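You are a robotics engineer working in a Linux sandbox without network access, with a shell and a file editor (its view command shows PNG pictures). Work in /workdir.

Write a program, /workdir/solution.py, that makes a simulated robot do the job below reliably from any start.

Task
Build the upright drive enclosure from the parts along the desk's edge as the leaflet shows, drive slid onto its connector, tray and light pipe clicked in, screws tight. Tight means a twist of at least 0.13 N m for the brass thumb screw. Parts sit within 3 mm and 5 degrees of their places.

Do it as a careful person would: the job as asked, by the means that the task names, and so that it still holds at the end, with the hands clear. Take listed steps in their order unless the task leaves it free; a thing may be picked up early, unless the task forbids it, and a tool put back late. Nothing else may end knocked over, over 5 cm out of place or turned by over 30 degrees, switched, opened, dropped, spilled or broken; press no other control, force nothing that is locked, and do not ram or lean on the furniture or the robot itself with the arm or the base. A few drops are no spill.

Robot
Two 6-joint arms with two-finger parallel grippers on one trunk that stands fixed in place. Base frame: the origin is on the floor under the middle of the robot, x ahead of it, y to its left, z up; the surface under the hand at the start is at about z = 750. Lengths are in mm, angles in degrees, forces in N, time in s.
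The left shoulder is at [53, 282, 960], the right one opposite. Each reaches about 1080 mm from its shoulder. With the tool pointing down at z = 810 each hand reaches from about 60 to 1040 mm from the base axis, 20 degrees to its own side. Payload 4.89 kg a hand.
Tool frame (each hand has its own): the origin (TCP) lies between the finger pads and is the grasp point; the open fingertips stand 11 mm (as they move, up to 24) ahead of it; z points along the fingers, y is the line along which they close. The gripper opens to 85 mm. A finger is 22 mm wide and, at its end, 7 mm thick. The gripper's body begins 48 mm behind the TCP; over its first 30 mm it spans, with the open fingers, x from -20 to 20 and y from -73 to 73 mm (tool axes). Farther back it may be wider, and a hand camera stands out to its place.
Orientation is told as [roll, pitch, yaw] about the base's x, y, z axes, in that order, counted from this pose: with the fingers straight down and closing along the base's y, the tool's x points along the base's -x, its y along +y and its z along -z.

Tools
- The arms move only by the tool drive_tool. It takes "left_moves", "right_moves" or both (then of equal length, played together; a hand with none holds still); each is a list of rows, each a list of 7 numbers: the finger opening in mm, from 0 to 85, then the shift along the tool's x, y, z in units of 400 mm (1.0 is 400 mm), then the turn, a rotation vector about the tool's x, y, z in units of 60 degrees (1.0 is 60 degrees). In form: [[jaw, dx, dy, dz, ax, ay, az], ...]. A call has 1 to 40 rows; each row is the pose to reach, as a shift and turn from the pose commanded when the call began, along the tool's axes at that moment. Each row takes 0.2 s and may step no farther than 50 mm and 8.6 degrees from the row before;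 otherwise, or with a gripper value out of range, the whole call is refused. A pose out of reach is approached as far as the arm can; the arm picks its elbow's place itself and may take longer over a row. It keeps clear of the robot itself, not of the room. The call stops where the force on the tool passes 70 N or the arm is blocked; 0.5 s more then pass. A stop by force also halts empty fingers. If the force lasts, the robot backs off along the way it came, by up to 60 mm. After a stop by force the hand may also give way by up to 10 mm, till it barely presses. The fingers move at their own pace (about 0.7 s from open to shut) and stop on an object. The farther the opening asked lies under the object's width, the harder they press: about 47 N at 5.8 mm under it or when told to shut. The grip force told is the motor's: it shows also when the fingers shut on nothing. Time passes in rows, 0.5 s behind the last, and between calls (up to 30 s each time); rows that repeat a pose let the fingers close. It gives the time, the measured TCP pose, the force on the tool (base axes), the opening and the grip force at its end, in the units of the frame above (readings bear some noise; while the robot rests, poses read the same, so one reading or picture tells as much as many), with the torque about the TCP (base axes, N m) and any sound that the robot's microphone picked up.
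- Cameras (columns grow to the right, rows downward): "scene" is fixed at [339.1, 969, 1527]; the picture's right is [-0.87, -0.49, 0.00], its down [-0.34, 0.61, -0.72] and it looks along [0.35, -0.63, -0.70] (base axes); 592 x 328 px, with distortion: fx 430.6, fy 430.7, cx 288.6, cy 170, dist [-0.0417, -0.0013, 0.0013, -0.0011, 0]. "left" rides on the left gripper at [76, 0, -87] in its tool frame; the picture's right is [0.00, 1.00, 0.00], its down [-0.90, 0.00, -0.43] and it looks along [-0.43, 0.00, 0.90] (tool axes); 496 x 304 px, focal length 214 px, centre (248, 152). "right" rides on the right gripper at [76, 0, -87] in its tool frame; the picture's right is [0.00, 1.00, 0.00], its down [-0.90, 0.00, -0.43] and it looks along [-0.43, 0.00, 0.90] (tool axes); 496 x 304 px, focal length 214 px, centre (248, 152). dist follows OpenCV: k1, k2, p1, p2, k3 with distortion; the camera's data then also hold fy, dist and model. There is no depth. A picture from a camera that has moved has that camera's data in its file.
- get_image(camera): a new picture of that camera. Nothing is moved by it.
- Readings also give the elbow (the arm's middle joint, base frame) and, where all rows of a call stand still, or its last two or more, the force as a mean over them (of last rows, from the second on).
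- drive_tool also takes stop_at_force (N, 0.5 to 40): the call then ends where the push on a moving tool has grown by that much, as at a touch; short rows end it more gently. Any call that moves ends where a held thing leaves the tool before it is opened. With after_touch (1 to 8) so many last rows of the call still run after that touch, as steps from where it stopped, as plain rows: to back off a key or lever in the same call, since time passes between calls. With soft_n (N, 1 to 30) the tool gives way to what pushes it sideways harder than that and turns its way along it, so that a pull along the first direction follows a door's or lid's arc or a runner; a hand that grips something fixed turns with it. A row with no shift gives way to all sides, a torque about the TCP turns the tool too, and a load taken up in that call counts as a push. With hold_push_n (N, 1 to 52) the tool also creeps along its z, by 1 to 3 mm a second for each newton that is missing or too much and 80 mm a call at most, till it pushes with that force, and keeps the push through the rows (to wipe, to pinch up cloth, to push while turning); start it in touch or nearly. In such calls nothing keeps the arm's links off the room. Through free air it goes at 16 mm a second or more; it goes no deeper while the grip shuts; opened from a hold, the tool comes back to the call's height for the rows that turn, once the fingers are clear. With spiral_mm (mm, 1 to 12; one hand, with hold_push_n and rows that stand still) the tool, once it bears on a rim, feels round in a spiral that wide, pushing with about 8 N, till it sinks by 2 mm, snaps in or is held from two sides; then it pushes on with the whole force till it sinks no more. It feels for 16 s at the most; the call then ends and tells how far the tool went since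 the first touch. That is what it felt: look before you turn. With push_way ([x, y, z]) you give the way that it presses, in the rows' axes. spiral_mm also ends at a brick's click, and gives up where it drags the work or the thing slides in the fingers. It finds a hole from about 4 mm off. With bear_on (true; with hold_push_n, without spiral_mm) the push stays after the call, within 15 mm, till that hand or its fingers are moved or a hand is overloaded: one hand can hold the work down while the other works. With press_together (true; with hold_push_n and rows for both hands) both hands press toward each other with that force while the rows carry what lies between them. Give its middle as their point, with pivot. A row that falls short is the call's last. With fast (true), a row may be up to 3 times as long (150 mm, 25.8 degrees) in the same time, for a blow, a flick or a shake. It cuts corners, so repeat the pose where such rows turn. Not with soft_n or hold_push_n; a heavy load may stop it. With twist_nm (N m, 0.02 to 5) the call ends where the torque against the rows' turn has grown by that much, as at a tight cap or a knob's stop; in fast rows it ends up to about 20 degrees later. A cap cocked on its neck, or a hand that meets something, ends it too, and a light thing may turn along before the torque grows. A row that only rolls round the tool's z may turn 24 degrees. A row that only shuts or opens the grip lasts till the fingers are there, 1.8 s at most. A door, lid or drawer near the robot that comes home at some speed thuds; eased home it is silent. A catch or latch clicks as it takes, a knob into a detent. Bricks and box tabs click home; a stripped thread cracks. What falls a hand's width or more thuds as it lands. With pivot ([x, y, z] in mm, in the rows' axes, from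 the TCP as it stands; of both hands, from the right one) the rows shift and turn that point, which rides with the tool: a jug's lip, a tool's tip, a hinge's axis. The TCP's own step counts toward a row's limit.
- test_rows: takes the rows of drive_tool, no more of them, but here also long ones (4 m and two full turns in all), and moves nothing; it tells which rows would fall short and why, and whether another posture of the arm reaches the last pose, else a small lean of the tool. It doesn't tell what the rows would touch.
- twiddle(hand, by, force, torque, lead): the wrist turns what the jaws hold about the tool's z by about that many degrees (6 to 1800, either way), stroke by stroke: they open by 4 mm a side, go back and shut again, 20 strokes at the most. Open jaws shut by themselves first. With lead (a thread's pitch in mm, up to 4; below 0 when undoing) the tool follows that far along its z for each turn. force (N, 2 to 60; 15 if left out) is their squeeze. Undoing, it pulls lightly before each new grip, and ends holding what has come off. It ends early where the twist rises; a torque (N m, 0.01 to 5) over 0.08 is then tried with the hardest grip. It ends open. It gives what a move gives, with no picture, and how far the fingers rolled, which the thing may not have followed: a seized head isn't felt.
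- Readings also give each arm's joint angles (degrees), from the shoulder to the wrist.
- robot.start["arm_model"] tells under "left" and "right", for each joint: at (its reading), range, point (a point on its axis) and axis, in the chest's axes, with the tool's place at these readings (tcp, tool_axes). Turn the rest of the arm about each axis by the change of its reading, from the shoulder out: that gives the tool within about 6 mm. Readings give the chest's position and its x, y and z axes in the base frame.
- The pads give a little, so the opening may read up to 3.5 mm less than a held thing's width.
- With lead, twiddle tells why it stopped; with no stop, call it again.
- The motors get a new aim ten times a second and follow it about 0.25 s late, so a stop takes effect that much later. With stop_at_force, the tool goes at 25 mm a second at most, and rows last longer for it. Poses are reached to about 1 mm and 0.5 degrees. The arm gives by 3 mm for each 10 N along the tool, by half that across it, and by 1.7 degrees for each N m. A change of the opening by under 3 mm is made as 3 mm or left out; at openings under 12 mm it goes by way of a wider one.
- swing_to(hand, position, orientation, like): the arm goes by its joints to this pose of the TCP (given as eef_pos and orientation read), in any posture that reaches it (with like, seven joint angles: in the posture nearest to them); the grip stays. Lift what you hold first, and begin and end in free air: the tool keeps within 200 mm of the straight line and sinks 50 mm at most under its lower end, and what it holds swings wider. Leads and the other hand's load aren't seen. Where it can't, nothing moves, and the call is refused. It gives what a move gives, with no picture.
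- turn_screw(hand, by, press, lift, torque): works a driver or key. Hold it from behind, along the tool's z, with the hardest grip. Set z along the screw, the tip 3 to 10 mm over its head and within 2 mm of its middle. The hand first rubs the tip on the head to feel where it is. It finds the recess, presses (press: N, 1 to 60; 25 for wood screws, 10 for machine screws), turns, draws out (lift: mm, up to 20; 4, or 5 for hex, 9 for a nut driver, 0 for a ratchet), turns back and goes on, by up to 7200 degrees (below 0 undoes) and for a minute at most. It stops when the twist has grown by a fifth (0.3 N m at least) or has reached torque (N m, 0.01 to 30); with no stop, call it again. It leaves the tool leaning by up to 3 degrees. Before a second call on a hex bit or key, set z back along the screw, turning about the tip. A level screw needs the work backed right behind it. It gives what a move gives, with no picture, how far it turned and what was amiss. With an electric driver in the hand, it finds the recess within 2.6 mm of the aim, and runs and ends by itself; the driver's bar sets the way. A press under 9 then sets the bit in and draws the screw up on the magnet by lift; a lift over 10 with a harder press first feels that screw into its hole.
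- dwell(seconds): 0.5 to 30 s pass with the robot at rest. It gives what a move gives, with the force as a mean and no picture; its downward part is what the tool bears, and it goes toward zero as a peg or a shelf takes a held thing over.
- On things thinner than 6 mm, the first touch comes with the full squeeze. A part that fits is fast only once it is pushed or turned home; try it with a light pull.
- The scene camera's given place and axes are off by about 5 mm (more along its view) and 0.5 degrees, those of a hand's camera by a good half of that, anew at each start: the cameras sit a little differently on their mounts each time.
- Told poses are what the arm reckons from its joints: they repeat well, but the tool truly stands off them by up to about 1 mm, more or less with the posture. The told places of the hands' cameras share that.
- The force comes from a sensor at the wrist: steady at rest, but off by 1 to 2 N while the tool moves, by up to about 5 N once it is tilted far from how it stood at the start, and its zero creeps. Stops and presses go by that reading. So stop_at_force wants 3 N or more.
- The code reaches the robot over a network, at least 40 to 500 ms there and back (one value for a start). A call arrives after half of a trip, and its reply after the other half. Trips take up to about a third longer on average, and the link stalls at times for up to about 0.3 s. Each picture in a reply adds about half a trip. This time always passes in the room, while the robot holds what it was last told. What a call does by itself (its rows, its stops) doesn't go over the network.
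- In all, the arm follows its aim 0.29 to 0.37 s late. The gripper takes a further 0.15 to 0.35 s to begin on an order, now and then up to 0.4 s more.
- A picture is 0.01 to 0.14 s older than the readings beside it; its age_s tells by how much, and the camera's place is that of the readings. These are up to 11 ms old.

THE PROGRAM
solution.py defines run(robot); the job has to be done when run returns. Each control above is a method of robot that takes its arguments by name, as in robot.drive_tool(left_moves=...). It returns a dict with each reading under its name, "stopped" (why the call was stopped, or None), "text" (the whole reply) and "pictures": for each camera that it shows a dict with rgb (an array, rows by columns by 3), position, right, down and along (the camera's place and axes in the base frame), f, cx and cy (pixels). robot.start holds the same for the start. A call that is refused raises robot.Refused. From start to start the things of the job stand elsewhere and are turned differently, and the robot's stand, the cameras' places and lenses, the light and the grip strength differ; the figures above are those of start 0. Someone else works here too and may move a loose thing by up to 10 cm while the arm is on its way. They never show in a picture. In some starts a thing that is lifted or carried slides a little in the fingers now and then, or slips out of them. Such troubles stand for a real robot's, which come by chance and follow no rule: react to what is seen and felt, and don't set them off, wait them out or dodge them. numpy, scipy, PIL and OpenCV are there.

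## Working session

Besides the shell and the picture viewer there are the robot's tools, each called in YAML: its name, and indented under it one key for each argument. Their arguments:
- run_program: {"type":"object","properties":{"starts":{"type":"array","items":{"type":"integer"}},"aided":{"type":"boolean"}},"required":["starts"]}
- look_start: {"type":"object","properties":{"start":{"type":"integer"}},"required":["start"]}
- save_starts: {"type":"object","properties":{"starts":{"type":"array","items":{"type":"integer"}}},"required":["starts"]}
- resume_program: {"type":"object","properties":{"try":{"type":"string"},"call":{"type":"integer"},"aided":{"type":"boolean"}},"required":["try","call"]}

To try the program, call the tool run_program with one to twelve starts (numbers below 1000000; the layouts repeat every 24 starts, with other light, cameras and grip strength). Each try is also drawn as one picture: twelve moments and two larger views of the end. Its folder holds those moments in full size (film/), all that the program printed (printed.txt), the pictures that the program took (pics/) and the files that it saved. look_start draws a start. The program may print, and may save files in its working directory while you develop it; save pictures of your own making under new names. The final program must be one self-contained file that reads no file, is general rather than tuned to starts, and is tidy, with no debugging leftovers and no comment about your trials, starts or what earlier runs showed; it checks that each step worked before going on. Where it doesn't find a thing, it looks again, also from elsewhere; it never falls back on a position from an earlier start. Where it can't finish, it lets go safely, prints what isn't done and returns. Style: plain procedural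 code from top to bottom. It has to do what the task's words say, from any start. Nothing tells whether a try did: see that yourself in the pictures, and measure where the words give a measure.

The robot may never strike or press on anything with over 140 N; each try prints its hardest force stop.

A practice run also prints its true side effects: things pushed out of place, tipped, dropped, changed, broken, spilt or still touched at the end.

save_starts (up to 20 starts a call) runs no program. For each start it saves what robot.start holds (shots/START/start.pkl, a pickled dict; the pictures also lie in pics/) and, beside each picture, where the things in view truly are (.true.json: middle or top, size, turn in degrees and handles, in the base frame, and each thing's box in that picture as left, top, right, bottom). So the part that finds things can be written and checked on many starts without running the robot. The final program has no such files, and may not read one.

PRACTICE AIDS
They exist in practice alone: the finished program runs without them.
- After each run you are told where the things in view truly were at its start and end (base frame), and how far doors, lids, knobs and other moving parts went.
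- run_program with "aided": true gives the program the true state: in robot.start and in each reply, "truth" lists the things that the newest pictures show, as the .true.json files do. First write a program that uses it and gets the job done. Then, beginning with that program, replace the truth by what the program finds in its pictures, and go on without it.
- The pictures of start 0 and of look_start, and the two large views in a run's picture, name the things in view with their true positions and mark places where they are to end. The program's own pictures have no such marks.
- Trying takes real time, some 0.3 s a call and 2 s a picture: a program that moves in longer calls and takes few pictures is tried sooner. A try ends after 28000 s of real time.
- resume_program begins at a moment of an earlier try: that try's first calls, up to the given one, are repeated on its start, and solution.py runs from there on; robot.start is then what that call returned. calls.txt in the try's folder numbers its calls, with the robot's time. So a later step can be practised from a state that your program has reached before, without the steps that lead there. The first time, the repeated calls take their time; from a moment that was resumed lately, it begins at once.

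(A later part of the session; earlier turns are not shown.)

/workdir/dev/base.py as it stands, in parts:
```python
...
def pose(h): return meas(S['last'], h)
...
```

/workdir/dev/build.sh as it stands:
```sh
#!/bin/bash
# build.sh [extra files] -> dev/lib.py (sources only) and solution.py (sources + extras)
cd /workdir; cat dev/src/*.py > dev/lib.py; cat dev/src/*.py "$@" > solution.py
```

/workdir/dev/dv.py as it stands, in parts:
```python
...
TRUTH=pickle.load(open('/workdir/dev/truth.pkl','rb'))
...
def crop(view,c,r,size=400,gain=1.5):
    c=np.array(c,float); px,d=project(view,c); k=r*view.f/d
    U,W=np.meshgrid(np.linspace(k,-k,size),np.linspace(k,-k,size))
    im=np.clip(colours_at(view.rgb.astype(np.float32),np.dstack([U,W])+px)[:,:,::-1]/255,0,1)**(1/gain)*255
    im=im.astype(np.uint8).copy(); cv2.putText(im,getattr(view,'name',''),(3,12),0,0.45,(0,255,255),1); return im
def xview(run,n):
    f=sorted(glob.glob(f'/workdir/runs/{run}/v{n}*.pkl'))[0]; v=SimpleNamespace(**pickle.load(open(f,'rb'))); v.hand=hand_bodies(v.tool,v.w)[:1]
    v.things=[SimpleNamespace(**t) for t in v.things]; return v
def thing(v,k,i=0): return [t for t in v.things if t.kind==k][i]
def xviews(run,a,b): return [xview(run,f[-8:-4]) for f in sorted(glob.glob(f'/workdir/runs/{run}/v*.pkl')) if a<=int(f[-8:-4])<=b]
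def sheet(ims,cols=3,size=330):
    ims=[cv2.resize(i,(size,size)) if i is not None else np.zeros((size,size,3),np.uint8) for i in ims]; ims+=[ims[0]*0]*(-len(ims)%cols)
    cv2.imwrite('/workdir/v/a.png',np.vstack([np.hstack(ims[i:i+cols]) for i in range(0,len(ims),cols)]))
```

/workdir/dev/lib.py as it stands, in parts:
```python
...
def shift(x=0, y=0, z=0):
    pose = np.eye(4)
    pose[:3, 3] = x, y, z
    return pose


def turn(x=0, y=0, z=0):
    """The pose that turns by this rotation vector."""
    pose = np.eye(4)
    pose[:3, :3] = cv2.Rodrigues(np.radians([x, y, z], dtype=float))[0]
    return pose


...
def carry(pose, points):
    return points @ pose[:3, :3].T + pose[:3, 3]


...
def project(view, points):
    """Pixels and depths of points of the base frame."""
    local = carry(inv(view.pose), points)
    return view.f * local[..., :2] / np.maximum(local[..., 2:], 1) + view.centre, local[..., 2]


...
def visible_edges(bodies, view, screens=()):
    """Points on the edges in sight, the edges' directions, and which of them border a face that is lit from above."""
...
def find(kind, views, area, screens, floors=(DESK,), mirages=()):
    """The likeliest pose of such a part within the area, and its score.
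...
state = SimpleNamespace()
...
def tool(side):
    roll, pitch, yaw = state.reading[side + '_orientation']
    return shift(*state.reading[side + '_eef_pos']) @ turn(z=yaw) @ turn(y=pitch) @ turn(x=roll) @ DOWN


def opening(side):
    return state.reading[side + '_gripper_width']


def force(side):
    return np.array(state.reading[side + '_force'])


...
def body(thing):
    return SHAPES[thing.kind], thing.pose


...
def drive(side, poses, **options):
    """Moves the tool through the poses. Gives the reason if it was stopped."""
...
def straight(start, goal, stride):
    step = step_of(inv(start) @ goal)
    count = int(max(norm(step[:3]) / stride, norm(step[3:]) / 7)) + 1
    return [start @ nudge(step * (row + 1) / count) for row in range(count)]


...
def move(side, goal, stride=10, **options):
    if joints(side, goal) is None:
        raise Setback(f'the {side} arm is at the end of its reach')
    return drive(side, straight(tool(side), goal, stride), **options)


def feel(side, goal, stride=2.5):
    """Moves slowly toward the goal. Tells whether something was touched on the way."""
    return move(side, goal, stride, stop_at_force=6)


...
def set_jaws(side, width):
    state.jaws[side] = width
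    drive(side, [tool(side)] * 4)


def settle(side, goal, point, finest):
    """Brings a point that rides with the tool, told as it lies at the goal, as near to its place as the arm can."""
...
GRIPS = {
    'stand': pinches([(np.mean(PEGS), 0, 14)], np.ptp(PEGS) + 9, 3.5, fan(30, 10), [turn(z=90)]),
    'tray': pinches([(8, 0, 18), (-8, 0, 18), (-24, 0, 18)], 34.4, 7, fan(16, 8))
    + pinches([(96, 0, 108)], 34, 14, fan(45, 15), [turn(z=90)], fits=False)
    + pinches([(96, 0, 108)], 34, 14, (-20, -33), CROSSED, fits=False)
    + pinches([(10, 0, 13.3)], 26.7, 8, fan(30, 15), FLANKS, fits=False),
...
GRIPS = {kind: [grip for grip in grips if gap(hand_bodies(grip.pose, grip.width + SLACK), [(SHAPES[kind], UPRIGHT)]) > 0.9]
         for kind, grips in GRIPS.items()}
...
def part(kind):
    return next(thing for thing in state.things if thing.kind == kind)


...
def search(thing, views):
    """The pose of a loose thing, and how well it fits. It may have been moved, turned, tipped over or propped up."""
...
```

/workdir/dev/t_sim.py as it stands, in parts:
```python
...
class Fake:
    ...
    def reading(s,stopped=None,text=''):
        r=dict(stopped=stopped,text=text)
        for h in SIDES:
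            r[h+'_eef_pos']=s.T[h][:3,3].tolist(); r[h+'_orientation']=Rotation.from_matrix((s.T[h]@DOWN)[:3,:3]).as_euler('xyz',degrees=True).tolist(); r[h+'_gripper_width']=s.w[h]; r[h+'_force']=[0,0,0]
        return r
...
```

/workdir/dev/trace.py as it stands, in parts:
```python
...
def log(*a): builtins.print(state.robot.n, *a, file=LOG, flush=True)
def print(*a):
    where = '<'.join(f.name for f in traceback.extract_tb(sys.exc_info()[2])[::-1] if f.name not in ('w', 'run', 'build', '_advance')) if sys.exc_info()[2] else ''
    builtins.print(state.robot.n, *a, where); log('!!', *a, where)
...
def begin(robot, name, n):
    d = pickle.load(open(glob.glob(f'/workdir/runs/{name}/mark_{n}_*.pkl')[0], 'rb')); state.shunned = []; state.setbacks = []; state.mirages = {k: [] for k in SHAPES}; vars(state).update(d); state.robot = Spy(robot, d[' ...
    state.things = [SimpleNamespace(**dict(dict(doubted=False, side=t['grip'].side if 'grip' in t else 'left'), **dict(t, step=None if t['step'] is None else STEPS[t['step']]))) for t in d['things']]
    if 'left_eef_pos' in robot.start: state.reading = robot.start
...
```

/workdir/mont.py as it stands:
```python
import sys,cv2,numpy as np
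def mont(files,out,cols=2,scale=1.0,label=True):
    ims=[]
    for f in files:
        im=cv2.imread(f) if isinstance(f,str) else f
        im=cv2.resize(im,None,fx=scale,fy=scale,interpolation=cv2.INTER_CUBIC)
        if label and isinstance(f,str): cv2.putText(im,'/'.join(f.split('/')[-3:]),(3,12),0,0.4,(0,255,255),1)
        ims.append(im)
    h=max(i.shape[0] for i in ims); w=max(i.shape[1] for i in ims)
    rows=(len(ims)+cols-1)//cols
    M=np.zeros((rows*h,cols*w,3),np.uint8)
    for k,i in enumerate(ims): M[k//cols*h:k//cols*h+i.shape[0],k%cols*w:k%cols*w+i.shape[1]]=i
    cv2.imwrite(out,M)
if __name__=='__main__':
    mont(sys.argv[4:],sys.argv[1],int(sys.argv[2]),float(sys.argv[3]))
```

```bash
cd /workdir && grep -h APPLIED runs/036_start*/log.txt | sed 's/  */ /g' | cut -c1-200; echo; grep -H 'track board' runs/03[56]_start*/log.txt | sed 's/  */ /g; s/runs.//; s/.log.txt//' | awk '{print}' | cut -c1-170 | grep -E '17[0-9]\.[0-9]*\]|180'; echo; dev/lg 036_start21 34 110 'MOVE|track|confirm|grasp|pick_up|!!' | cut -c1-200
```

```text
101 inhand tray [-0.7 0. 0.1 0. 1.4 -0. ] 0.39 [-2.2 -0. 1.5 0. 3.6 0.1] 0.62 moved [ 0.1 4.4 1.3 3.6 -0.1 -0.1] APPLIED TRUE-mid [ 0. -0.2 -1.1] yaw 60 tilt 0
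350 inhand board [ 2.4 -0. 5. 0. -0.4 -0. ] 0.43 [ 1.4 -0. 3.7 -0. 0.4 0. ] 0.54 moved [ 1.6 -0.1 -4. -0. -4.5 -0.2] APPLIED TRUE-mid [ -0.2 -17.3 8.5] yaw 180 tilt 78
130 inhand tray [ 0.2 0.3 0.3 -0. 0.1 0.3] 0.47 [-0.3 -0. 2.8 -0. -4.1 0. ] 0.66 moved [-1.4 0. -3.4 -0. 4.1 -0. ] APPLIED TRUE-mid [-0.2 0.2 -0.1] yaw -90 tilt 4
468 inhand board [ 1.1 -0. 0.8 -0. -0.3 -0. ] 0.46 [ 1.3 -0. 1.3 0. 0.6 -0. ] 0.68 moved [ 2.1 0. -1.3 0. -0.6 0. ] APPLIED TRUE-mid [ 0.3 1.6 -2.6] yaw 2 tilt 89
491 inhand board [-0.3 0. -0. -0. -0.2 0. ] 0.52 [-0.7 -0. 0. 0. -2.1 -0. ] 0.78 moved [-3.9 0.1 -0.2 0. 2.1 0. ] APPLIED TRUE-mid [ 0.4 -0. -0.4] yaw -90 tilt 88
626 inhand board [-0.4 -0.3 0.7 -0. -0.4 -0.3] 0.47 [-2.1 -0.1 3.2 -0. -3.1 -0.1] 0.64 moved [ 7.7 -0.3 2.4 -0.1 -3.1 0. ] APPLIED TRUE-mid [0.3 2.2 4.4] yaw 0 tilt 0
784 inhand wedge [ 0.4 -0. 0.2 0. 0.1 -0. ] 0.49 [ 1.1 -0. 1.3 0. -0.5 0. ] 0.58 moved [-0.2 -0. -1.3 -0. -0.5 -0. ] APPLIED TRUE-mid [ 0. 0.7 -1.8] yaw 91 tilt 0
104 inhand tray [-0.1 -0.2 0.3 -0.1 0.5 -0. ] 0.45 [-2.5 -0.1 1.5 0.1 3.5 -0.1] 0.60 moved [-0.4 4. 1.8 3.5 0.2 -0. ] APPLIED TRUE-mid [ 0.1 -0.8 -1.4] yaw 90 tilt 0
356 inhand board [-0.3 -0. -4.4 0. 2. 0. ] 0.28 [ 2. -0. 4.6 0. 0.8 -0. ] 0.36 moved [ 3.1 0. 0.1 0. -2.9 0. ] APPLIED TRUE-mid [ 0.4 14.7 1.3] yaw 0 tilt 79
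364 inhand board [-1. -0. -0.7 0. 0. -0. ] 0.34 [-1.3 -0. -0.8 0. -0.7 0. ] 0.50 moved [ 2.4 -0. 0.8 -0. -0.7 -0. ] APPLIED TRUE-mid [ 0.4 7.5 -1.4] yaw 0 tilt 89
110 inhand tray [-0.2 0. 0.1 -0. 2. -0.1] 0.66 [-0.3 0. 0.3 -0.1 2.2 -0.1] 0.68 moved [-0.2 -3.9 -0.1 -2. 0.1 0.1] APPLIED TRUE-mid [-0.2 0.4 -0.5] yaw 60 tilt 2
164 inhand sleeve [ 0.2 -0. -0.1 -0.3 0.7 0.2] 0.32 [-0.6 0. 1.3 -0.2 4.3 0.1] 0.58 moved [ 6.7 -0.4 -5.8 -0.2 -4.3 0.1] APPLIED TRUE-mid [-0.7 0.1 0.7] yaw 150 tilt 5
311 inhand board [-0.1 -0. -3. 0. 0.7 0. ] 0.36 [ 2.7 -0. 3. 0. 0.8 -0. ] 0.33 moved [ 8.9 -0.1 -1.2 -0.1 -3.5 0. ] APPLIED TRUE-mid [ 1.2 -6.1 2.3] yaw -169 tilt 90
515 inhand rail [-0.6 0. -0.2 -0. 0.2 -0. ] 0.68 [-1.5 0. -1.4 -0. -1.1 -0.1] 0.80 moved [-1.3 -0. 1.7 -0. 1.1 0.1] APPLIED TRUE-mid [ 0.4 -0.6 0.9] yaw -93 tilt 0
329 inhand board [-0.7 0. -2.9 -0. 0.6 0. ] 0.30 [ 2.6 0. 3.7 -0. 0.8 0. ] 0.46 moved [16. 0.3 2.8 0. -9.3 0. ] APPLIED TRUE-mid [ 4.6 -8.1 -3. ] yaw -151 tilt 89
189 inhand tray [ 0.3 0.6 -0.1 0.1 0.3 0. ] 0.42 [-0.8 0. 6.1 -0.1 1.4 -0. ] 0.61 moved [-0.6 0. -5.9 0.1 1.4 0. ] APPLIED TRUE-mid [-0.4 -0.4 -0.2] yaw 100 tilt 1
395 inhand board [ 0.2 0.1 0.2 -0. 0.2 0. ] 0.50 [-2.2 0. 2.9 -0. -1.9 -0. ] 0.62 moved [ 5.1 0.1 -2.7 0. -1.9 0. ] APPLIED TRUE-mid [ 1.1 -3.5 1.2] yaw -169 tilt 90
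419 inhand board [-0.1 0. 0. 0. -0. 0. ] 0.58 [-0.8 0.2 1.3 -0.2 3.5 -0. ] 0.68 moved [-4.9 0.6 -1.7 0.2 3.5 0. ] APPLIED TRUE-mid [-1.9 0.1 3. ] yaw 60 tilt 87
484 inhand board [ 0.8 0. 0.6 -0. 0.2 -0. ] 0.30 [ 2.6 0. 3.4 -0. 1.4 -0. ] 0.40 moved [10. 0.2 -2.9 -0. -4.9 0. ] APPLIED TRUE-mid [-1.2 6.4 3.7] yaw 10 tilt 83
545 inhand board [-0.6 -0.1 -0.4 0.1 -0.1 -0. ] 0.51 [-2.8 0.1 2. -0.1 -1.8 -0. ] 0.60 moved [ 5.6 0.3 -1.7 0.1 -1.8 0. ] APPLIED TRUE-mid [ 0.7 -3.7 1.9] yaw -166 tilt 90
627 inhand board [-0.1 -0. -1.2 0. -0.1 -0. ] 0.26 [ 3.2 0. 2.6 -0. 1.8 -0. ] 0.43 moved [ 5. 0.2 0.3 0.1 -3.7 0. ] APPLIED TRUE-mid [-2.4 10.8 2.1] yaw 14 tilt 81
631 inhand board [-0.2 0.1 -0.1 -0.1 0.1 -0. ] 0.38 [-0.5 -0.1 -0.9 0.1 -3.9 -0. ] 0.65 moved [ 6.5 -0.2 1.5 -0.1 -3.9 0. ] APPLIED TRUE-mid [ 6.1 -3.9 0.2] yaw -120 tilt 86
72 inhand tray [-0. -0.1 0.6 -0.2 0.4 -0.1] 0.53 [-2.3 -0. 2.9 0.2 3.4 -0.3] 0.65 moved [-0.7 2.6 1.2 3.4 0.4 -0. ] APPLIED TRUE-mid [-2. 0.6 -1.9] yaw 90 tilt 0

036_start12:337 track board 0.57 moved [ -0.9 -0. -0.2 1. 0.4 179.8] (682.8 -388.2 753.3 yaw 86.1 up [ 2.2 -0.7]) TRUE-mid [0.1 7.7 0.9] yaw -4 tilt 87
036_start15:346 track board 0.60 moved [ -0.8 -0.4 0.8 0.7 0.7 179.4] (749.4 -328.7 755.2 yaw 88.2 up [ 2.6 -0. ]) TRUE-mid [-0.2 7.6 -1. ] yaw -1 tilt 87
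036_start17:382 track board 0.44 moved [ -8.2 0.3 -0.6 0.3 -0.8 179.5] (867.6 -363.7 749.4 yaw 179.5 up [ 0.2 -0.5]) TRUE-mid [-7.4 0.2 0.6] yaw 90 tilt 90
036_start17:391 track board 0.37 moved [ -0.3 -0. 0.3 -0.2 1.8 -179.9] (867.9 -363.7 749.7 yaw -0.4 up [-0. -0.6]) TRUE-mid [-0.2 -0.8 0.3] yaw 90 tilt 90
036_start20:466 track board 0.64 moved [ -2.5 -0.7 0.2 0.2 -0.8 178.6] (828.7 -249.2 750.2 yaw 148.6 up [ 0.2 -0.5]) TRUE-mid [-5.8 3.6 -0.2] yaw 60 tilt 90
036_start20:536 track board 0.63 moved [ 0.6 0.8 0.1 0.3 -1.1 178.2] (832.1 -249.4 750.1 yaw 148.2 up [ 0.2 -0.7]) TRUE-mid [-0.2 0. -0.1] yaw -120 tilt 90
036_start20:617 track board 0.63 moved [ -4.7 -0.6 0.2 0.2 -0.8 178.6] (826.8 -248.0 750.2 yaw 148.6 up [ 0.1 -0.5]) TRUE-mid [-5.9 3.4 -0.2] yaw 60 tilt 90

34 . pick_up>inspect>travel r 27 [875.5 -109.6 817.9] [24.4 -18.4 -34.1] F [-2.7 1.3 -1.1] w 85.3
36 . pick_up>inspect>travel r 31 [903.2 -99.6 826.3] [0.0 -0.2 -120.0] F [-0.6 -0.1 -0.1] w 85.3
37 track stand 0.65 moved [11.6 67. -0.7 0. 0.4 -1.4] (913.3 -32.0 748.9 yaw -0.5 up [0. 0.4]) TRUE-mid [-0.3 0.1 0.6] yaw 0 tilt 0
38 . pick_up>inspect>travel r 22 [898.7 -38.3 824.0] [12.4 -8.7 -30.9] F [-1.8 0.2 -0.1] w 85.3
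40 . pick_up>inspect>travel r 26 [886.0 -44.3 817.7] [-18.5 -24.2 64.0] F [-2.2 1.6 -1.0] w 85.3
41 track stand 0.63 moved [ 0.2 -0.2 0.2 0.1 0.1 0.1] (913.5 -32.3 749.2 yaw -0.4 up [-0.1 0.5]) TRUE-mid [-0.5 0.3 0.3] yaw 0 tilt 0
45 track stand 0.60 moved [ 0.2 -0. -0.2 0.1 -0.1 -0. ] (913.7 -32.3 749.0 yaw -0.4 up [0. 0.6]) TRUE-mid [-0.7 0.4 0.5] yaw 0 tilt 0
45 MOVE stand : stand (913.7 -32.3 749.0 yaw -0.4 up [0. 0.6]) right z [ 0. 0.3 -0.9] at [-10.5 -0.4 32.2] 
46 . pick_up>inspect>travel r 30 [899.6 -38.9 823.9] [14.7 -1.6 -60.1] F [-1.4 0.7 -0.4] w 85.3
48 . pick_up>inspect>travel r 30 [885.9 -44.6 818.2] [-18.2 -24.3 63.8] F [-2.7 1.3 -1.3] w 85.3
49 track stand 0.61 moved [-0.4 0.2 0.2 0. 0. -0.1] (913.3 -32.1 749.1 yaw -0.5 up [0. 0.6]) TRUE-mid [-0.3 0.2 0.4] yaw 0 tilt 0
50 . pick_up>grasp>travel r 37 [903.1 -47.9 823.5] [0.2 20.5 -90.2] F [-0.4 0.1 0.1] w 72.4
51 confirm stand True [-0.1 0. -0.4 -0.2 -0.2 0.1] 0.73 [-0.3 0. -0.6 -0.4 -0.5 0.1] 0.76 [-0. 0. -0.1 -0. -0. 0. ] 0.63
52 . pick_up>grasp>settle r 3 [902.5 -43.9 809.2] [0.2 20.4 -90.2] F [-0.8 -0.1 0.4] w 72.0
53 . pick_up>grasp>settle r 1 [902.5 -42.8 809.1] [0.2 20.4 -90.2] F [-1.2 -0.4 0.1] w 72.0
54 . pick_up>grasp>feel r 8 [903.1 -32.6 781.5] [0.2 20.4 -90.6] F [-0.5 0.1 0.4] w 72.4
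55 . pick_up>grasp>set_jaws r 4 [902.7 -33.1 781.7] [0.1 20.4 -90.7] F [-1.3 -1.3 0.5] w 60.1
56 . <genexpr>>pick_up r 8 [902.6 -32.4 807.6] [0.2 20.5 -90.7] F [-0.7 0.3 0.2] w 25.9 stop 7: the held thing left the tool
56 !! Setback: something has slipped from the right hand. drive<move<pick_up<advance<advance<<genexpr>
98 track stand 0.60 moved [ 1.3 -0.7 -1.7 -0.2 0.2 0.8] (914.4 -32.0 749.0 yaw -0.0 up [-0. 0.5]) TRUE-mid [-0.4 1. 0.5] yaw 0 tilt 0
98 MOVE stand : stand (914.4 -32.0 749.0 yaw -0.0 up [-0. 0.5]) right z [ 0. 0.3 -0.9] at [-10.5 -0.4 32.2] 
99 . pick_up>inspect>travel r 28 [886.9 -44.5 818.0] [29.9 -2.9 -60.7] F [-2.2 1.2 -0.9] w 85.3
101 . pick_up>inspect>travel r 28 [887.0 -44.2 818.2] [-18.3 -23.8 64.0] F [-2.0 0.9 -1.6] w 85.3
102 track stand 0.61 moved [ 0.1 -0. 0.1 0. 0.1 -0.1] (914.5 -32.0 749.1 yaw -0.1 up [-0.1 0.5]) TRUE-mid [-0.5 1.1 0.4] yaw 0 tilt 0
103 . pick_up>grasp>travel r 37 [903.9 -48.8 823.2] [-0.1 20.5 -90.2] F [0.0 0.7 1.0] w 72.0
104 confirm stand True [-0.3 -0.4 -0.6 0. -0.1 0.2] 0.69 [-0.7 -0.5 -0.8 0.1 -0.9 0.2] 0.73 [-0.2 -0. 0. -0. 0. -0. ] 0.60
105 . pick_up>grasp>settle r 3 [904.0 -43.2 809.7] [-0.1 20.5 -90.1] F [-0.9 -0.3 -0.2] w 72.0
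106 . pick_up>grasp>feel r 8 [904.1 -32.4 781.4] [0.0 20.5 -90.1] F [-0.7 0.1 0.9] w 72.0
107 . pick_up>grasp>set_jaws r 4 [904.0 -33.3 785.9] [-0.1 20.4 -90.0] F [-1.0 0.5 0.3] w 0.0 stop 3: the held thing left the tool
107 !! Setback: something has slipped from the right hand. drive<set_jaws<grasp<pick_up<advance<advance<<genexpr>
```

```bash
cd /workdir && cat > dev/picks.py <<'EOF'
import re,glob,sys
kind=sys.argv[1]
for f in sorted(glob.glob('/workdir/runs/03[2-9]*/log.txt')+glob.glob('/workdir/runs/0[4-9]*/log.txt')):
    if len(sys.argv)>2 and f.split('/')[-2][:3] not in sys.argv[2:]: continue
    L=open(f).read().split('\n')
    for i,l in enumerate(L):
        if m:=re.search(r'MOVE \w+ : '+kind+r' \((.*?)\) (\w+) z (\[.*?\]) at (\[.*?\])',l):
            seg=[]
            for k in L[i+1:]:
                if 'MOVE' in k: break
                seg.append(k)
                if '!!' in k: break
            g=[k for k in seg if 'grasp>set_jaws' in k]
            if not g: continue
            p=re.search(r'\[(.*?)\] \[(.*?)\] F .* w ([\d.]+)',g[0])
            print(f.split('/')[-2],l.split()[0],m[2][0],re.sub(' +',' ',m[3]+m[4]),'z',p[1].split(',')[2],'w',p[3],seg[-1][seg[-1].find('Setback')+9:][:30] if '!!' in seg[-1] else '')
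EOF
python3 dev/picks.py stand; dev/lg 036_start21 140 210 'MOVE|grasp>set' | cut -c1-200
```

```text
032_start0 51 r [ 0. 0.2 -1. ][-10.5 -2.1 31.2] z  780.8 w 60.0 
032_start1 33 r [ 0. 0.3 -0.9][-10.5 -0.4 32.2] z  781.4 w 59.9 the right arm was stopped on i
032_start1 90 r [ 0. 0.2 -1. ][-10.5 -2.1 31.2] z  781.7 w 59.9 the stand did not come along. 
032_start1 137 r [ 0. 0.2 -1. ][-10.5 -2.1 31.2] z  780.7 w 59.9 
032_start18 33 l [ 0. 0. -1.][-10.5 -0. 29.6] z  778.5 w 59.8 
032_start2 33 l [ 0. 0.2 -1. ][-10.5 -2.1 31.2] z  780.8 w 60.2 the stand is not where it was.
032_start4 33 l [ 0. 0. -1.][-10.5 -0. 29.6] z  780.5 w 60.1 
035_start0 56 r [ 0. 0.2 -1. ][-10.5 -2.1 31.2] z  780.9 w 60.0 
035_start1 33 r [ 0. 0.3 -0.9][-10.5 -0.4 32.2] z  781.8 w 59.9 
035_start10 63 r [ 0. 0. -1.][-10.5 -0. 29.6] z  779.3 w 60.0 the stand did not come along. 
035_start10 128 r [ 0. 0. -1.][-10.5 -0. 29.6] z  780.2 w 60.0 
035_start11 49 l [ 0. 0.2 -1. ][-10.5 -2.1 31.2] z  782.1 w 60.0 
035_start2 105 l [ 0. 0.2 -1. ][-10.5 -2.1 31.2] z  780.3 w 60.2 
035_start3 55 l [ 0. 0. -1.][-10.5 -0. 29.6] z  779.1 w 60.1 
035_start4 33 l [ 0. 0. -1.][-10.5 -0. 29.6] z  781.0 w 60.1 
035_start5 33 r [ 0. 0. -1.][-10.5 -0. 29.6] z  779.4 w 60.0 
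035_start7 53 l [ 0. 0. -1.][-10.5 -0. 29.6] z  783.4 w 0.0 the jaws did not shut squarely
035_start8 104 l [ 0. 0. -1.][-10.5 -0. 29.6] z  779.0 w 59.9 
035_start9 33 l [ 0. 0. -1.][-10.5 -0. 29.6] z  779.3 w 60.0 the left arm was stopped on it
035_start9 85 l [ 0. 0. -1.][-10.5 -0. 29.6] z  779.3 w 60.0 
036_start12 33 r [ 0. 0. -1.][-10.5 -0. 29.6] z  778.6 w 60.1 
036_start13 79 r [ 0. 0. -1.][-10.5 -0. 29.6] z  781.4 w 60.1 
036_start14 33 r [ 0. 0.2 -1. ][-10.5 -2.1 31.2] z  782.1 w 60.0 
036_start15 78 l [-0. -0.3 -0.9][-10.5 0.4 32.2] z  782.2 w 60.0 
036_start16 72 l [-0. -0.2 -1. ][-10.5 2.1 31.2] z  780.6 w 60.0 
036_start17 79 r [ 0. 0.2 -1. ][-10.5 -2.1 31.2] z  782.3 w 60.1 
036_start18 33 l [ 0. 0. -1.][-10.5 -0. 29.6] z  778.6 w 59.8 
036_start19 33 r [ 0. 0. -1.][-10.5 -0. 29.6] z  780.0 w 59.9 
036_start20 33 l [ 0. 0. -1.][-10.5 -0. 29.6] z  779.2 w 60.0 
036_start21 45 r [ 0. 0.3 -0.9][-10.5 -0.4 32.2] z  781.7 w 60.1 something has slipped from the
036_start21 98 r [ 0. 0.3 -0.9][-10.5 -0.4 32.2] z  785.9 w 0.0 something has slipped from the
036_start21 144 r [ 0. 0.5 -0.9][-10.5 -2. 32.5] z  785.6 w 0.0 the stand is not squarely betw
036_start21 194 r [ 0. 0.3 -0.9][-10.5 -0.4 32.2] z  785.5 w 0.0 the stand is not squarely betw
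036_start22 33 r [ 0. 0. -1.][-10.5 -0. 29.6] z  780.4 w 60.2 
036_start23 72 l [ 0. 0. -1.][-10.5 -0. 29.6] z  779.7 w 59.9 
144 MOVE stand : stand (914.3 -32.0 749.1 yaw -0.1 up [-0.1 0.5]) right z [ 0. 0.5 -0.9] at [-10.5 -2. 32.5] 
151 . pick_up>grasp>settle r 4 [904.7 -48.4 806.7] [-0.3 30.6 -89.6] F [-1.0 0.2 0.2] w 72.4
153 . pick_up>grasp>set_jaws r 4 [906.0 -35.3 785.6] [-0.1 30.2 -89.8] F [-0.1 0.3 2.6] w 0.0 stops so far: 1 the hardest at 70 N stop 3: the force on the tool passed its limit at 70 N (the 
194 MOVE stand : stand (914.2 -29.6 748.9 yaw 0.1 up [-0. 0.4]) right z [ 0. 0.3 -0.9] at [-10.5 -0.4 32.2] 
201 . pick_up>grasp>settle r 4 [903.8 -40.3 809.3] [0.1 -20.2 90.2] F [-0.4 -0.1 0.1] w 72.4 stops so far: 1 the hardest at 70 N
203 . pick_up>grasp>settle r 1 [903.1 -30.1 780.6] [0.1 -20.2 90.3] F [-0.5 -0.2 -0.5] w 72.0 stops so far: 1 the hardest at 70 N
204 . pick_up>grasp>settle r 1 [903.1 -30.1 781.7] [0.1 -20.2 90.3] F [-0.6 0.3 -0.5] w 72.0 stops so far: 1 the hardest at 70 N
205 . pick_up>grasp>settle r 1 [903.9 -30.0 781.8] [0.1 -20.2 90.3] F [-0.7 0.6 -0.2] w 72.0 stops so far: 1 the hardest at 70 N
206 . pick_up>grasp>set_jaws r 4 [905.1 -31.3 785.5] [0.1 -20.1 89.9] F [0.7 -1.3 7.1] w 0.0 stops so far: 1 the hardest at 70 N
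```

```bash
cd /workdir && cat > /tmp/a.py <<'EOF'
from dv import *
print([t for t in TRUTH[21] if 'stand' in t['name']])
ims=[]
for run,ns in ('036_start21',('0051','0100','0102','0150')),('036_start15',('0084',)),('036_start18',('0039',)):
  for n in ns:
    try: v=xview(run,n)
    except IndexError: v=xviews(run,int(n)-1,int(n)+2)[0]
    t=thing(v,'stand'); c=carry(t.pose,np.array([15,0,13.])); im=crop(v,c,12,330)
    px,d=project(view:=v,c); k=12*v.f/d
    for p in project(v,visible_edges([body(t)],v)[0])[0]:
        q=(px+k-p)/(2*k)*329; cv2.circle(im,tuple(q.round().astype(int).tolist()),1,(255,0,255),-1)
    ims.append(im)
sheet(ims)
EOF
dev/py /tmp/a.py; dev/lg 035_start7 58 66; dev/lg 035_start10 68 76
```

```text
[{'name': 'enclosure stand', 'centre': [903.0, -98.0, 758.0], 'size': [150.0, 84.0, 17.0], 'yaw': 1.0, 'tilt': 0, 'foot_top_z': [750.0, 767.0]}]
58 . pick_up>inspect>travel l 31 [847.1 60.6 826.7] [0.2 0.0 -149.8] F [0.4 0.3 0.1] w 85.1
59 track stand 0.71 moved [-0.1 -0.8 -0.4 0.4 0.1 -0. ] (847.9 60.4 749.3 yaw 88.4 up [0.1 0.1]) TRUE-mid [0. 0.6 0.2] yaw 88 tilt 0
60 . pick_up>grasp>travel l 26 [847.4 49.3 824.0] [0.1 0.1 -1.7] F [-0.1 0.4 0.3] w 72.6
61 confirm stand True [ 0.1 -0. -0.3 -0.1 0.2 0.1] 0.74 [ 0.1 -0. -0.3 -0.1 0.2 0.2] 0.74 [ 0. -0. -0.1 -0. 0.1 0.1] 0.71
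62 . pick_up>grasp>settle l 4 [848.0 50.3 808.7] [0.1 0.1 -1.8] F [0.0 0.4 0.5] w 72.6
63 . pick_up>grasp>feel l 8 [847.6 49.4 779.1] [0.1 0.1 -1.3] F [-0.2 0.3 0.5] w 72.6
64 . pick_up>grasp>settle l 1 [847.9 50.3 778.5] [0.1 0.1 -1.2] F [0.0 0.6 0.2] w 72.6
65 . pick_up>grasp>settle l 1 [847.8 50.0 778.8] [0.1 0.1 -1.3] F [0.1 0.5 0.2] w 72.6
66 . pick_up>grasp>set_jaws l 4 [847.5 49.1 783.4] [0.1 0.1 -1.3] F [-1.9 0.8 9.6] w 0.0
66 !! Setback: the jaws did not shut squarely on the stand. grasp<pick_up<advance<advance<<genexpr>
69 . pick_up>inspect>travel r 22 [858.5 -12.8 824.7] [-13.3 -6.9 90.6] F [0.1 0.2 -0.7] w 85.2
70 track stand 0.66 moved [ 0.8 -0.1 0.3 0.4 0.3 -0. ] (872.7 -5.2 749.6 yaw 38.6 up [0.2 0.1]) TRUE-mid [-0.7 1.2 0.9] yaw 39 tilt 0
71 . pick_up>grasp>travel r 17 [863.8 -12.1 824.3] [-0.2 0.0 128.7] F [0.2 0.4 0.0] w 72.4
72 confirm stand True [ 0. -0.1 -0.1 -0. -0.1 0. ] 0.65 [-0.3 0.1 -0.4 0. -0.6 -0.5] 0.66 [ 0. -0. -0.1 0. -0. -0. ] 0.66
73 . pick_up>grasp>settle r 4 [864.5 -11.7 808.9] [-0.2 0.0 128.7] F [0.0 0.6 0.0] w 72.4
74 . pick_up>grasp>feel r 8 [865.2 -11.9 779.2] [-0.3 0.0 128.7] F [0.3 0.5 0.0] w 72.4
75 . pick_up>grasp>settle r 1 [864.4 -11.4 779.1] [-0.2 0.0 128.7] F [0.4 0.4 -0.1] w 72.4
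76 . pick_up>grasp>settle r 1 [863.9 -12.2 779.1] [-0.2 0.0 128.7] F [0.3 0.1 0.3] w 72.4
```

View /workdir/v/a.png

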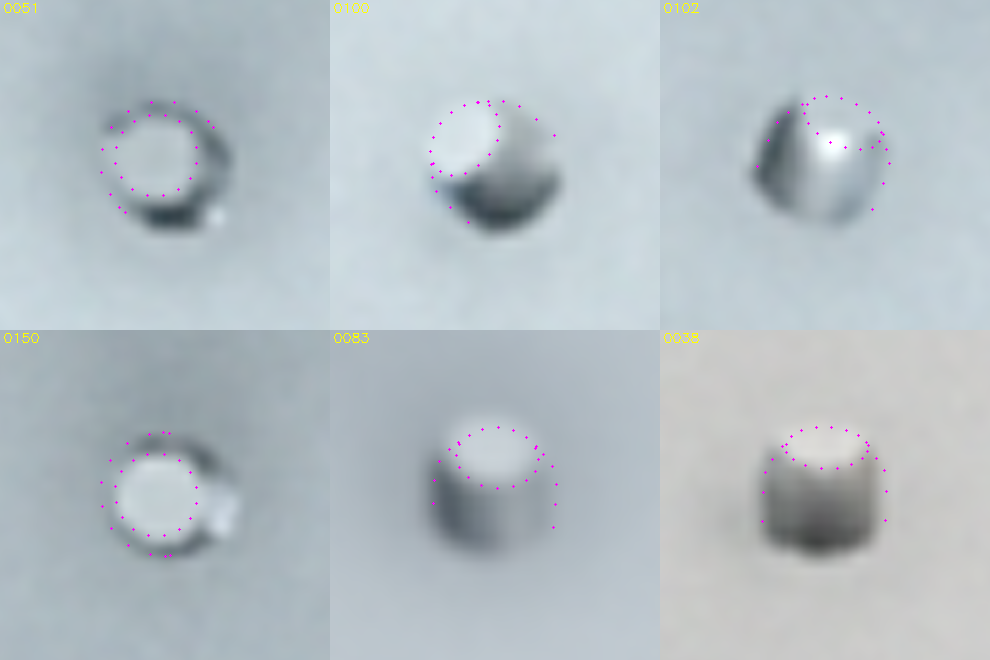

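```bash
cd /workdir && cat > dev/x.py <<'EOF'

def run(robot):
    begin(robot, '036_start21', 98); state.spare = 3; state.jaws['right'] = 72
    s = 'right'; t = part('stand'); at0 = tool(s)
    def rep(tag): print(tag, tool(s)[:3, 3], 'w', opening(s), 'grip', state.reading[s + '_finger_force'], force(s))
    def attempt(at, widths):
        try:
            set_jaws(s, 72); move(s, shift(z=12) @ at); settle(s, at, at[:3, 3], 0.3); rep('--- at')
            for w in widths: set_jaws(s, w); rep(w)
            move(s, shift(z=8) @ tool(s), 4); drive(s, [tool(s)] * 15); rep('up')
            move(s, at, 3)
        except Setback as e: rep(e)
        state.jaws[s] = 72
        try: drive(s, [tool(s)] * 4 if opening(s) > 50 else [shift(z=12) @ tool(s)] * 4)
        except Setback: pass
    attempt(at0, [63, 58.5])
    attempt(at0, [63, 58.5, 55, 50, 0])
    attempt(at0, [57])
    attempt(at0, [54])
    attempt(shift(z=1) @ at0, [63, 57])
    attempt(shift(z=2) @ at0, [63, 57])
    attempt(shift(z=3) @ at0, [63, 57])
    attempt(shift(z=-1) @ at0, [0])
    attempt(shift(z=1) @ at0, [0])
    attempt(at0, [0])
EOF
dev/build.sh dev/trace.py dev/x.py
```

```text
(no output)
```

resume_program:
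  try: "036_start21"
  call: 106
  aided: true

```text
start 21: the program ran to its end; ended at 508 s after 115 calls; force stops 0; side effects: none; picture: runs/037_start21/film.png
truly, at the start (base frame, mm): enclosure stand middle [903.0, -98.0, 758.0], turned 1.0 degrees; damper pad middle [886.0, -220.0, 755.0], turned -99.0 degrees; damper pad middle [935.0, -271.0, 755.0], turned -109.0 degrees; damper pad middle [939.0, -204.0, 755.0], turned -33.0 degrees; bridge board middle [762.0, -426.0, 802.0], turned 0.0 degrees; locking wedge middle [762.0, -380.0, 806.0], turned -90.0 degrees; drive rail middle [703.0, -248.0, 757.0], turned 96.0 degrees; upright sleeve middle [935.0, 102.0, 812.0], turned -151.0 degrees; upright tray middle [812.0, -558.0, 769.0], turned 172.0 degrees; archive drive middle [734.0, 101.0, 805.0], turned 7.0 degrees; brass thumb screw middle [690.0, -338.0, 761.0], turned -84.0 degrees; brass thumb screw middle [910.0, -330.0, 761.0], turned -9.0 degrees; light pipe middle [842.0, -379.0, 756.0], turned -45.0 degrees; archive drive holder middle [734.0, 101.0, 761.0], turned -83.0 degrees; enclosure parts holder middle [762.0, -335.0, 760.0], turned -90.0 degrees; rail holder middle [802.0, -110.0, 755.0], turned -90.0 degrees
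truly, at the end (base frame, mm): enclosure stand middle [916.0, -28.0, 758.0], turned 0.0 degrees; damper pad middle [886.0, -220.0, 755.0], turned -99.0 degrees; damper pad middle [935.0, -271.0, 755.0], turned -109.0 degrees; bridge board middle [762.0, -426.0, 802.0], turned 0.0 degrees; drive rail middle [703.0, -248.0, 757.0], turned 96.0 degrees; upright sleeve middle [935.0, 102.0, 812.0], turned -151.0 degrees; upright tray middle [812.0, -558.0, 769.0], turned 172.0 degrees; archive drive middle [734.0, 101.0, 805.0], turned 7.0 degrees; brass thumb screw middle [690.0, -338.0, 761.0], turned -84.0 degrees; brass thumb screw middle [910.0, -330.0, 761.0], turned -9.0 degrees; light pipe middle [842.0, -379.0, 756.0], turned -45.0 degrees; rail holder middle [802.0, -110.0, 755.0], turned -90.0 degrees; archive drive holder middle [734.0, 101.0, 761.0], turned -83.0 degrees; cutting mat middle [1149.0, -49.0, 751.0], turned -90.0 degrees; enclosure tray middle [1153.0, -47.0, 769.0], turned -89.0 degrees; enclosure parts holder middle [762.0, -335.0, 760.0], turned -90.0 degrees
4] w 63.4 grip 0.1 [ 0.2 -0.3  0.8] 
103 58.5 [904.  -32.1 781.3] w 60.1 grip 18.6 [-1.4 -0.2  0.9] 
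105 up [904.3 -32.  788.9] w 60.1 grip 18.9 [-0.3  0.  -6.5] 
115 --- at [904.2 -32.1 781.4] w 72.4 grip 0.0 [-0.2  0.  -0.1] 
116 63 [904.2 -32.1 781.4] w 63.7 grip 0.1 [-0.3  0.3 -0.2] 
117 58.5 [903.7 -32.2 781.4] w 60.1 grip 18.6 [0.9 0.3 0.2] 
118 55 [903.6 -32.4 781.2] w 60.1 grip 28.3 [-0.9 -0.7  0.3] 
119 50 [904.1 -32.7 781.1] w 60.1 grip 47.3 [ 0.8  0.4 -0.2] 
120 0 [904.2 -32.7 781.1] w 60.1 grip 47.3 [-2.5 -1.7 -0.3] 
122 up [904.6 -32.8 789.2] w 60.1 grip 47.6 [-0.2  0.2 -6.2] 
132 --- at [904.2 -32.6 781.7] w 72.0 grip 0.1 [-0.5 -0.3  0.3] 
133 57 [903.7 -32.7 781. ] w 60.1 grip 18.8 [-1.6 -0.9  0. ] 
134 something has slipped from the right hand [904.2 -32.  789.5] w 57.2 grip 0.0 [-0.6  0.1  0.1] drive<move<attempt
146 --- at [904.2 -32.  781.9] w 72.0 grip 0.1 [-0.7  0.3 -0.5] 
147 something has slipped from the right hand [904.5 -32.  781.8] w 63.7 grip 0.2 [-0.9 -0.1 -0.1] drive<set_jaws<attempt
154 --- at [904.2 -32.4 782.4] w 71.6 grip 0.0 [-0.2  0.  -0.5] 
155 63 [904.1 -32.3 782.4] w 62.6 grip 0.2 [-0.2  0.1  0. ] 
156 57 [904.3 -32.8 785.1] w 56.5 grip 6.9 [-1.7 -1.7  5.2] 
158 up [904.2 -32.1 790.4] w 58.0 grip 0.1 [-0.9 -0.1  0.2] 
163 --- at [903.9 -32.2 782.7] w 72.4 grip 0.0 [-0.8  0.2 -0.4] 
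164 63 [903.8 -32.1 782.7] w 63.7 grip 0.0 [-0.3 -0.1  0.2] 
165 57 [904.  -33.1 785.9] w 55.4 grip 6.4 [-1.3 -1.8  6.2] 
166 something has slipped from the right hand [903.7 -32.3 791.3] w 58.3 grip 1.3 [-0.2  0.1 -0.4] drive<move<attempt
177 --- at [903.6 -32.7 784.6] w 72.0 grip 0.1 [-0.8  0.  -0.6] 
178 63 [903.6 -32.7 784.7] w 63.4 grip 0.1 [-0.7  0.1 -0.5] 
179 57 [903.7 -32.7 784.8] w 57.2 grip 0.6 [ 0.4 -0.3  0.1] 
181 up [903.4 -32.5 791.8] w 57.2 grip 0.0 [-1.   0.4 -0.1] 
189 --- at [904.  -32.  780.4] w 72.4 grip 0.1 [-0.1 -0.1 -0.5] 
190 something has slipped from the right hand [903.9 -33.1 785.8] w 0.0 grip 39.1 [-0.4 -0.2  0.2] drive<set_jaws<attempt
197 --- at [904. -32. 782.] w 71.6 grip 0.1 [-0.5 -0.1 -0.1] 
198 0 [904.1 -32.2 785.7] w 0.0 grip 38.7 [-1.3 -1.5  7.5] 
199 something has slipped from the right hand [903.4 -32.2 789.7] w 0.0 grip 39.4 [-0.4 -0.1 -0.4] drive<move<attempt
210 --- at [904.2 -31.9 781.9] w 71.6 grip 0.0 [-0.4 -0.3 -0.4] 
211 0 [903.5 -32.7 785.6] w 0.0 grip 38.9 [-3.  -2.3  8.7] 
212 something has slipped from the right hand [904.4 -32.6 789.4] w 0.0 grip 36.5 [-0.1  0.  -0.1] drive<move<attempt
```

```bash
cd /workdir && cat > dev/x.py <<'EOF'

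def run(robot):
    begin(robot, '036_start21', 98); state.spare = 3; state.jaws['right'] = 72
    s = 'right'; t = part('stand'); t.pose = shift(914.3, -31.3, 750)
    def drv(w, P):
        state.jaws[s] = w
        for _ in range(2):
            try: return drive(s, P)
            except Setback: P = [P[-1]] * 3
    def attempt(lean, up, widths):
        T = [u for u in state.robot.get_image(camera='right')['truth'] if u['name'] == 'enclosure stand'][0]
        g = [g for g in GRIPS['stand'] if g.side == s and abs(g.pose[1, 2] - np.sin(np.radians(lean))) < .01 and g.pose[1, 0] > 0][0]
        at = shift(*T['centre'][:2], 750) @ turn(z=T['yaw']) @ g.pose; out = [lean, up, 'nominal', round(at[2, 3], 1)]
        try:
            drv(66, straight(tool(s), shift(z=14) @ at, 5)); settle(s, shift(z=10) @ at, at[:3, 3], 0.3)
            feel(s, shift(z=-18) @ tool(s), 2); out += ['touch', round(tool(s)[2, 3], 1), force(s)[2], opening(s)]
            if up: move(s, shift(z=up) @ tool(s))
            for w in widths: set_jaws(s, w); out += ['|', w, round(tool(s)[2, 3], 1), force(s)[2], opening(s)]
            low = tool(s); move(s, shift(z=8) @ tool(s), 4); drive(s, [tool(s)] * 15); out += ['up', force(s)[2], opening(s)]
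            move(s, low, 3)
        except Setback as e: out += ['LOST', opening(s)]
        print(*out)
        if opening(s) > 50: drv(72, [tool(s)] * 4)
        drv(state.jaws[s], [shift(z=14) @ tool(s)] * 2)
    for lean in 20, 30:
        for up in 0, 2, 3, 4: attempt(lean, up, [58.5, 0])
        attempt(lean, 0, [0]); attempt(lean, 2, [0])
EOF
dev/build.sh dev/trace.py dev/x.py
```

```text
(no output)
```

resume_program:
  try: "036_start21"
  call: 106
  aided: true

```text
start 21: the program ran to its end; ended at 571 s after 156 calls; force stops 0; side effects: none; picture: runs/038_start21/film.png
truly, at the start (base frame, mm): enclosure stand middle [903.0, -98.0, 758.0], turned 1.0 degrees; damper pad middle [886.0, -220.0, 755.0], turned -99.0 degrees; damper pad middle [935.0, -271.0, 755.0], turned -109.0 degrees; damper pad middle [939.0, -204.0, 755.0], turned -33.0 degrees; bridge board middle [762.0, -426.0, 802.0], turned 0.0 degrees; locking wedge middle [762.0, -380.0, 806.0], turned -90.0 degrees; drive rail middle [703.0, -248.0, 757.0], turned 96.0 degrees; upright sleeve middle [935.0, 102.0, 812.0], turned -151.0 degrees; upright tray middle [812.0, -558.0, 769.0], turned 172.0 degrees; archive drive middle [734.0, 101.0, 805.0], turned 7.0 degrees; brass thumb screw middle [690.0, -338.0, 761.0], turned -84.0 degrees; brass thumb screw middle [910.0, -330.0, 761.0], turned -9.0 degrees; light pipe middle [842.0, -379.0, 756.0], turned -45.0 degrees; archive drive holder middle [734.0, 101.0, 761.0], turned -83.0 degrees; enclosure parts holder middle [762.0, -335.0, 760.0], turned -90.0 degrees; rail holder middle [802.0, -110.0, 755.0], turned -90.0 degrees
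truly, at the end (base frame, mm): enclosure stand middle [917.0, -33.0, 758.0], turned -2.0 degrees; damper pad middle [939.0, -204.0, 755.0], turned -33.0 degrees; bridge board middle [762.0, -426.0, 802.0], turned 0.0 degrees; drive rail middle [703.0, -248.0, 757.0], turned 96.0 degrees; upright sleeve middle [935.0, 102.0, 812.0], turned -151.0 degrees; upright tray middle [812.0, -558.0, 769.0], turned 172.0 degrees; archive drive middle [734.0, 101.0, 805.0], turned 7.0 degrees; brass thumb screw middle [690.0, -338.0, 761.0], turned -84.0 degrees; rail holder middle [802.0, -110.0, 755.0], turned -90.0 degrees; archive drive holder middle [734.0, 101.0, 761.0], turned -83.0 degrees; cutting mat middle [1149.0, -49.0, 751.0], turned -90.0 degrees; enclosure tray middle [1153.0, -47.0, 769.0], turned -89.0 degrees; enclosure parts holder middle [762.0, -335.0, 760.0], turned -90.0 degrees; enclosure sleeve middle [1157.0, -263.0, 771.0], turned -88.0 degrees; screwdriver middle [1074.0, -399.0, 757.0], turned -153.0 degrees; hard drive middle [1035.0, 375.0, 763.0], turned -86.0 degrees
107 20 0 nominal 782.2 touch 779.5 1.9 65.9 | 58.5 781.0 3.8 60.1 | 0 781.0 3.4 60.1 up -6.1 60.1 
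121 20 2 nominal 782.2 touch 779.5 1.2 65.9 | 58.5 781.3 0.2 60.1 | 0 781.3 1.0 60.1 up -6.4 60.1 
135 20 3 nominal 782.2 touch 779.4 1.5 66.2 | 58.5 784.2 2.6 58.3 LOST 0.0 
144 20 4 nominal 782.2 touch 779.5 0.8 66.2 | 58.5 783.8 1.0 58.7 | 0 785.6 6.9 0.0 LOST 0.0 
153 20 0 nominal 782.2 touch 779.4 1.6 66.2 | 0 780.8 4.4 60.1 up -6.6 60.1 
165 20 2 nominal 782.2 touch 779.6 0.0 66.2 | 0 781.6 0.3 60.1 up -6.6 60.1 
176 30 0 nominal 782.5 touch 779.8 0.6 65.9 | 58.5 781.2 4.8 60.1 | 0 781.3 7.5 60.1 up -6.2 60.1 
195 30 2 nominal 782.5 touch 779.9 0.8 66.2 | 58.5 781.8 -0.8 60.1 | 0 781.6 -0.2 60.1 up -6.1 60.1 
208 30 3 nominal 782.5 touch 779.9 1.3 66.2 | 58.5 783.8 1.9 58.7 LOST 0.0 
218 30 4 nominal 782.5 touch 780.1 1.3 65.9 | 58.5 784.4 -0.3 59.0 | 0 785.6 5.3 0.0 LOST 0.0 
234 30 0 nominal 782.5 touch 780.0 1.2 65.9 | 0 781.3 5.4 60.1 up -6.4 60.1 
252 30 2 nominal 782.5 touch 779.9 0.6 65.9 | 0 781.9 -0.2 60.1 up -7.1 60.1
```

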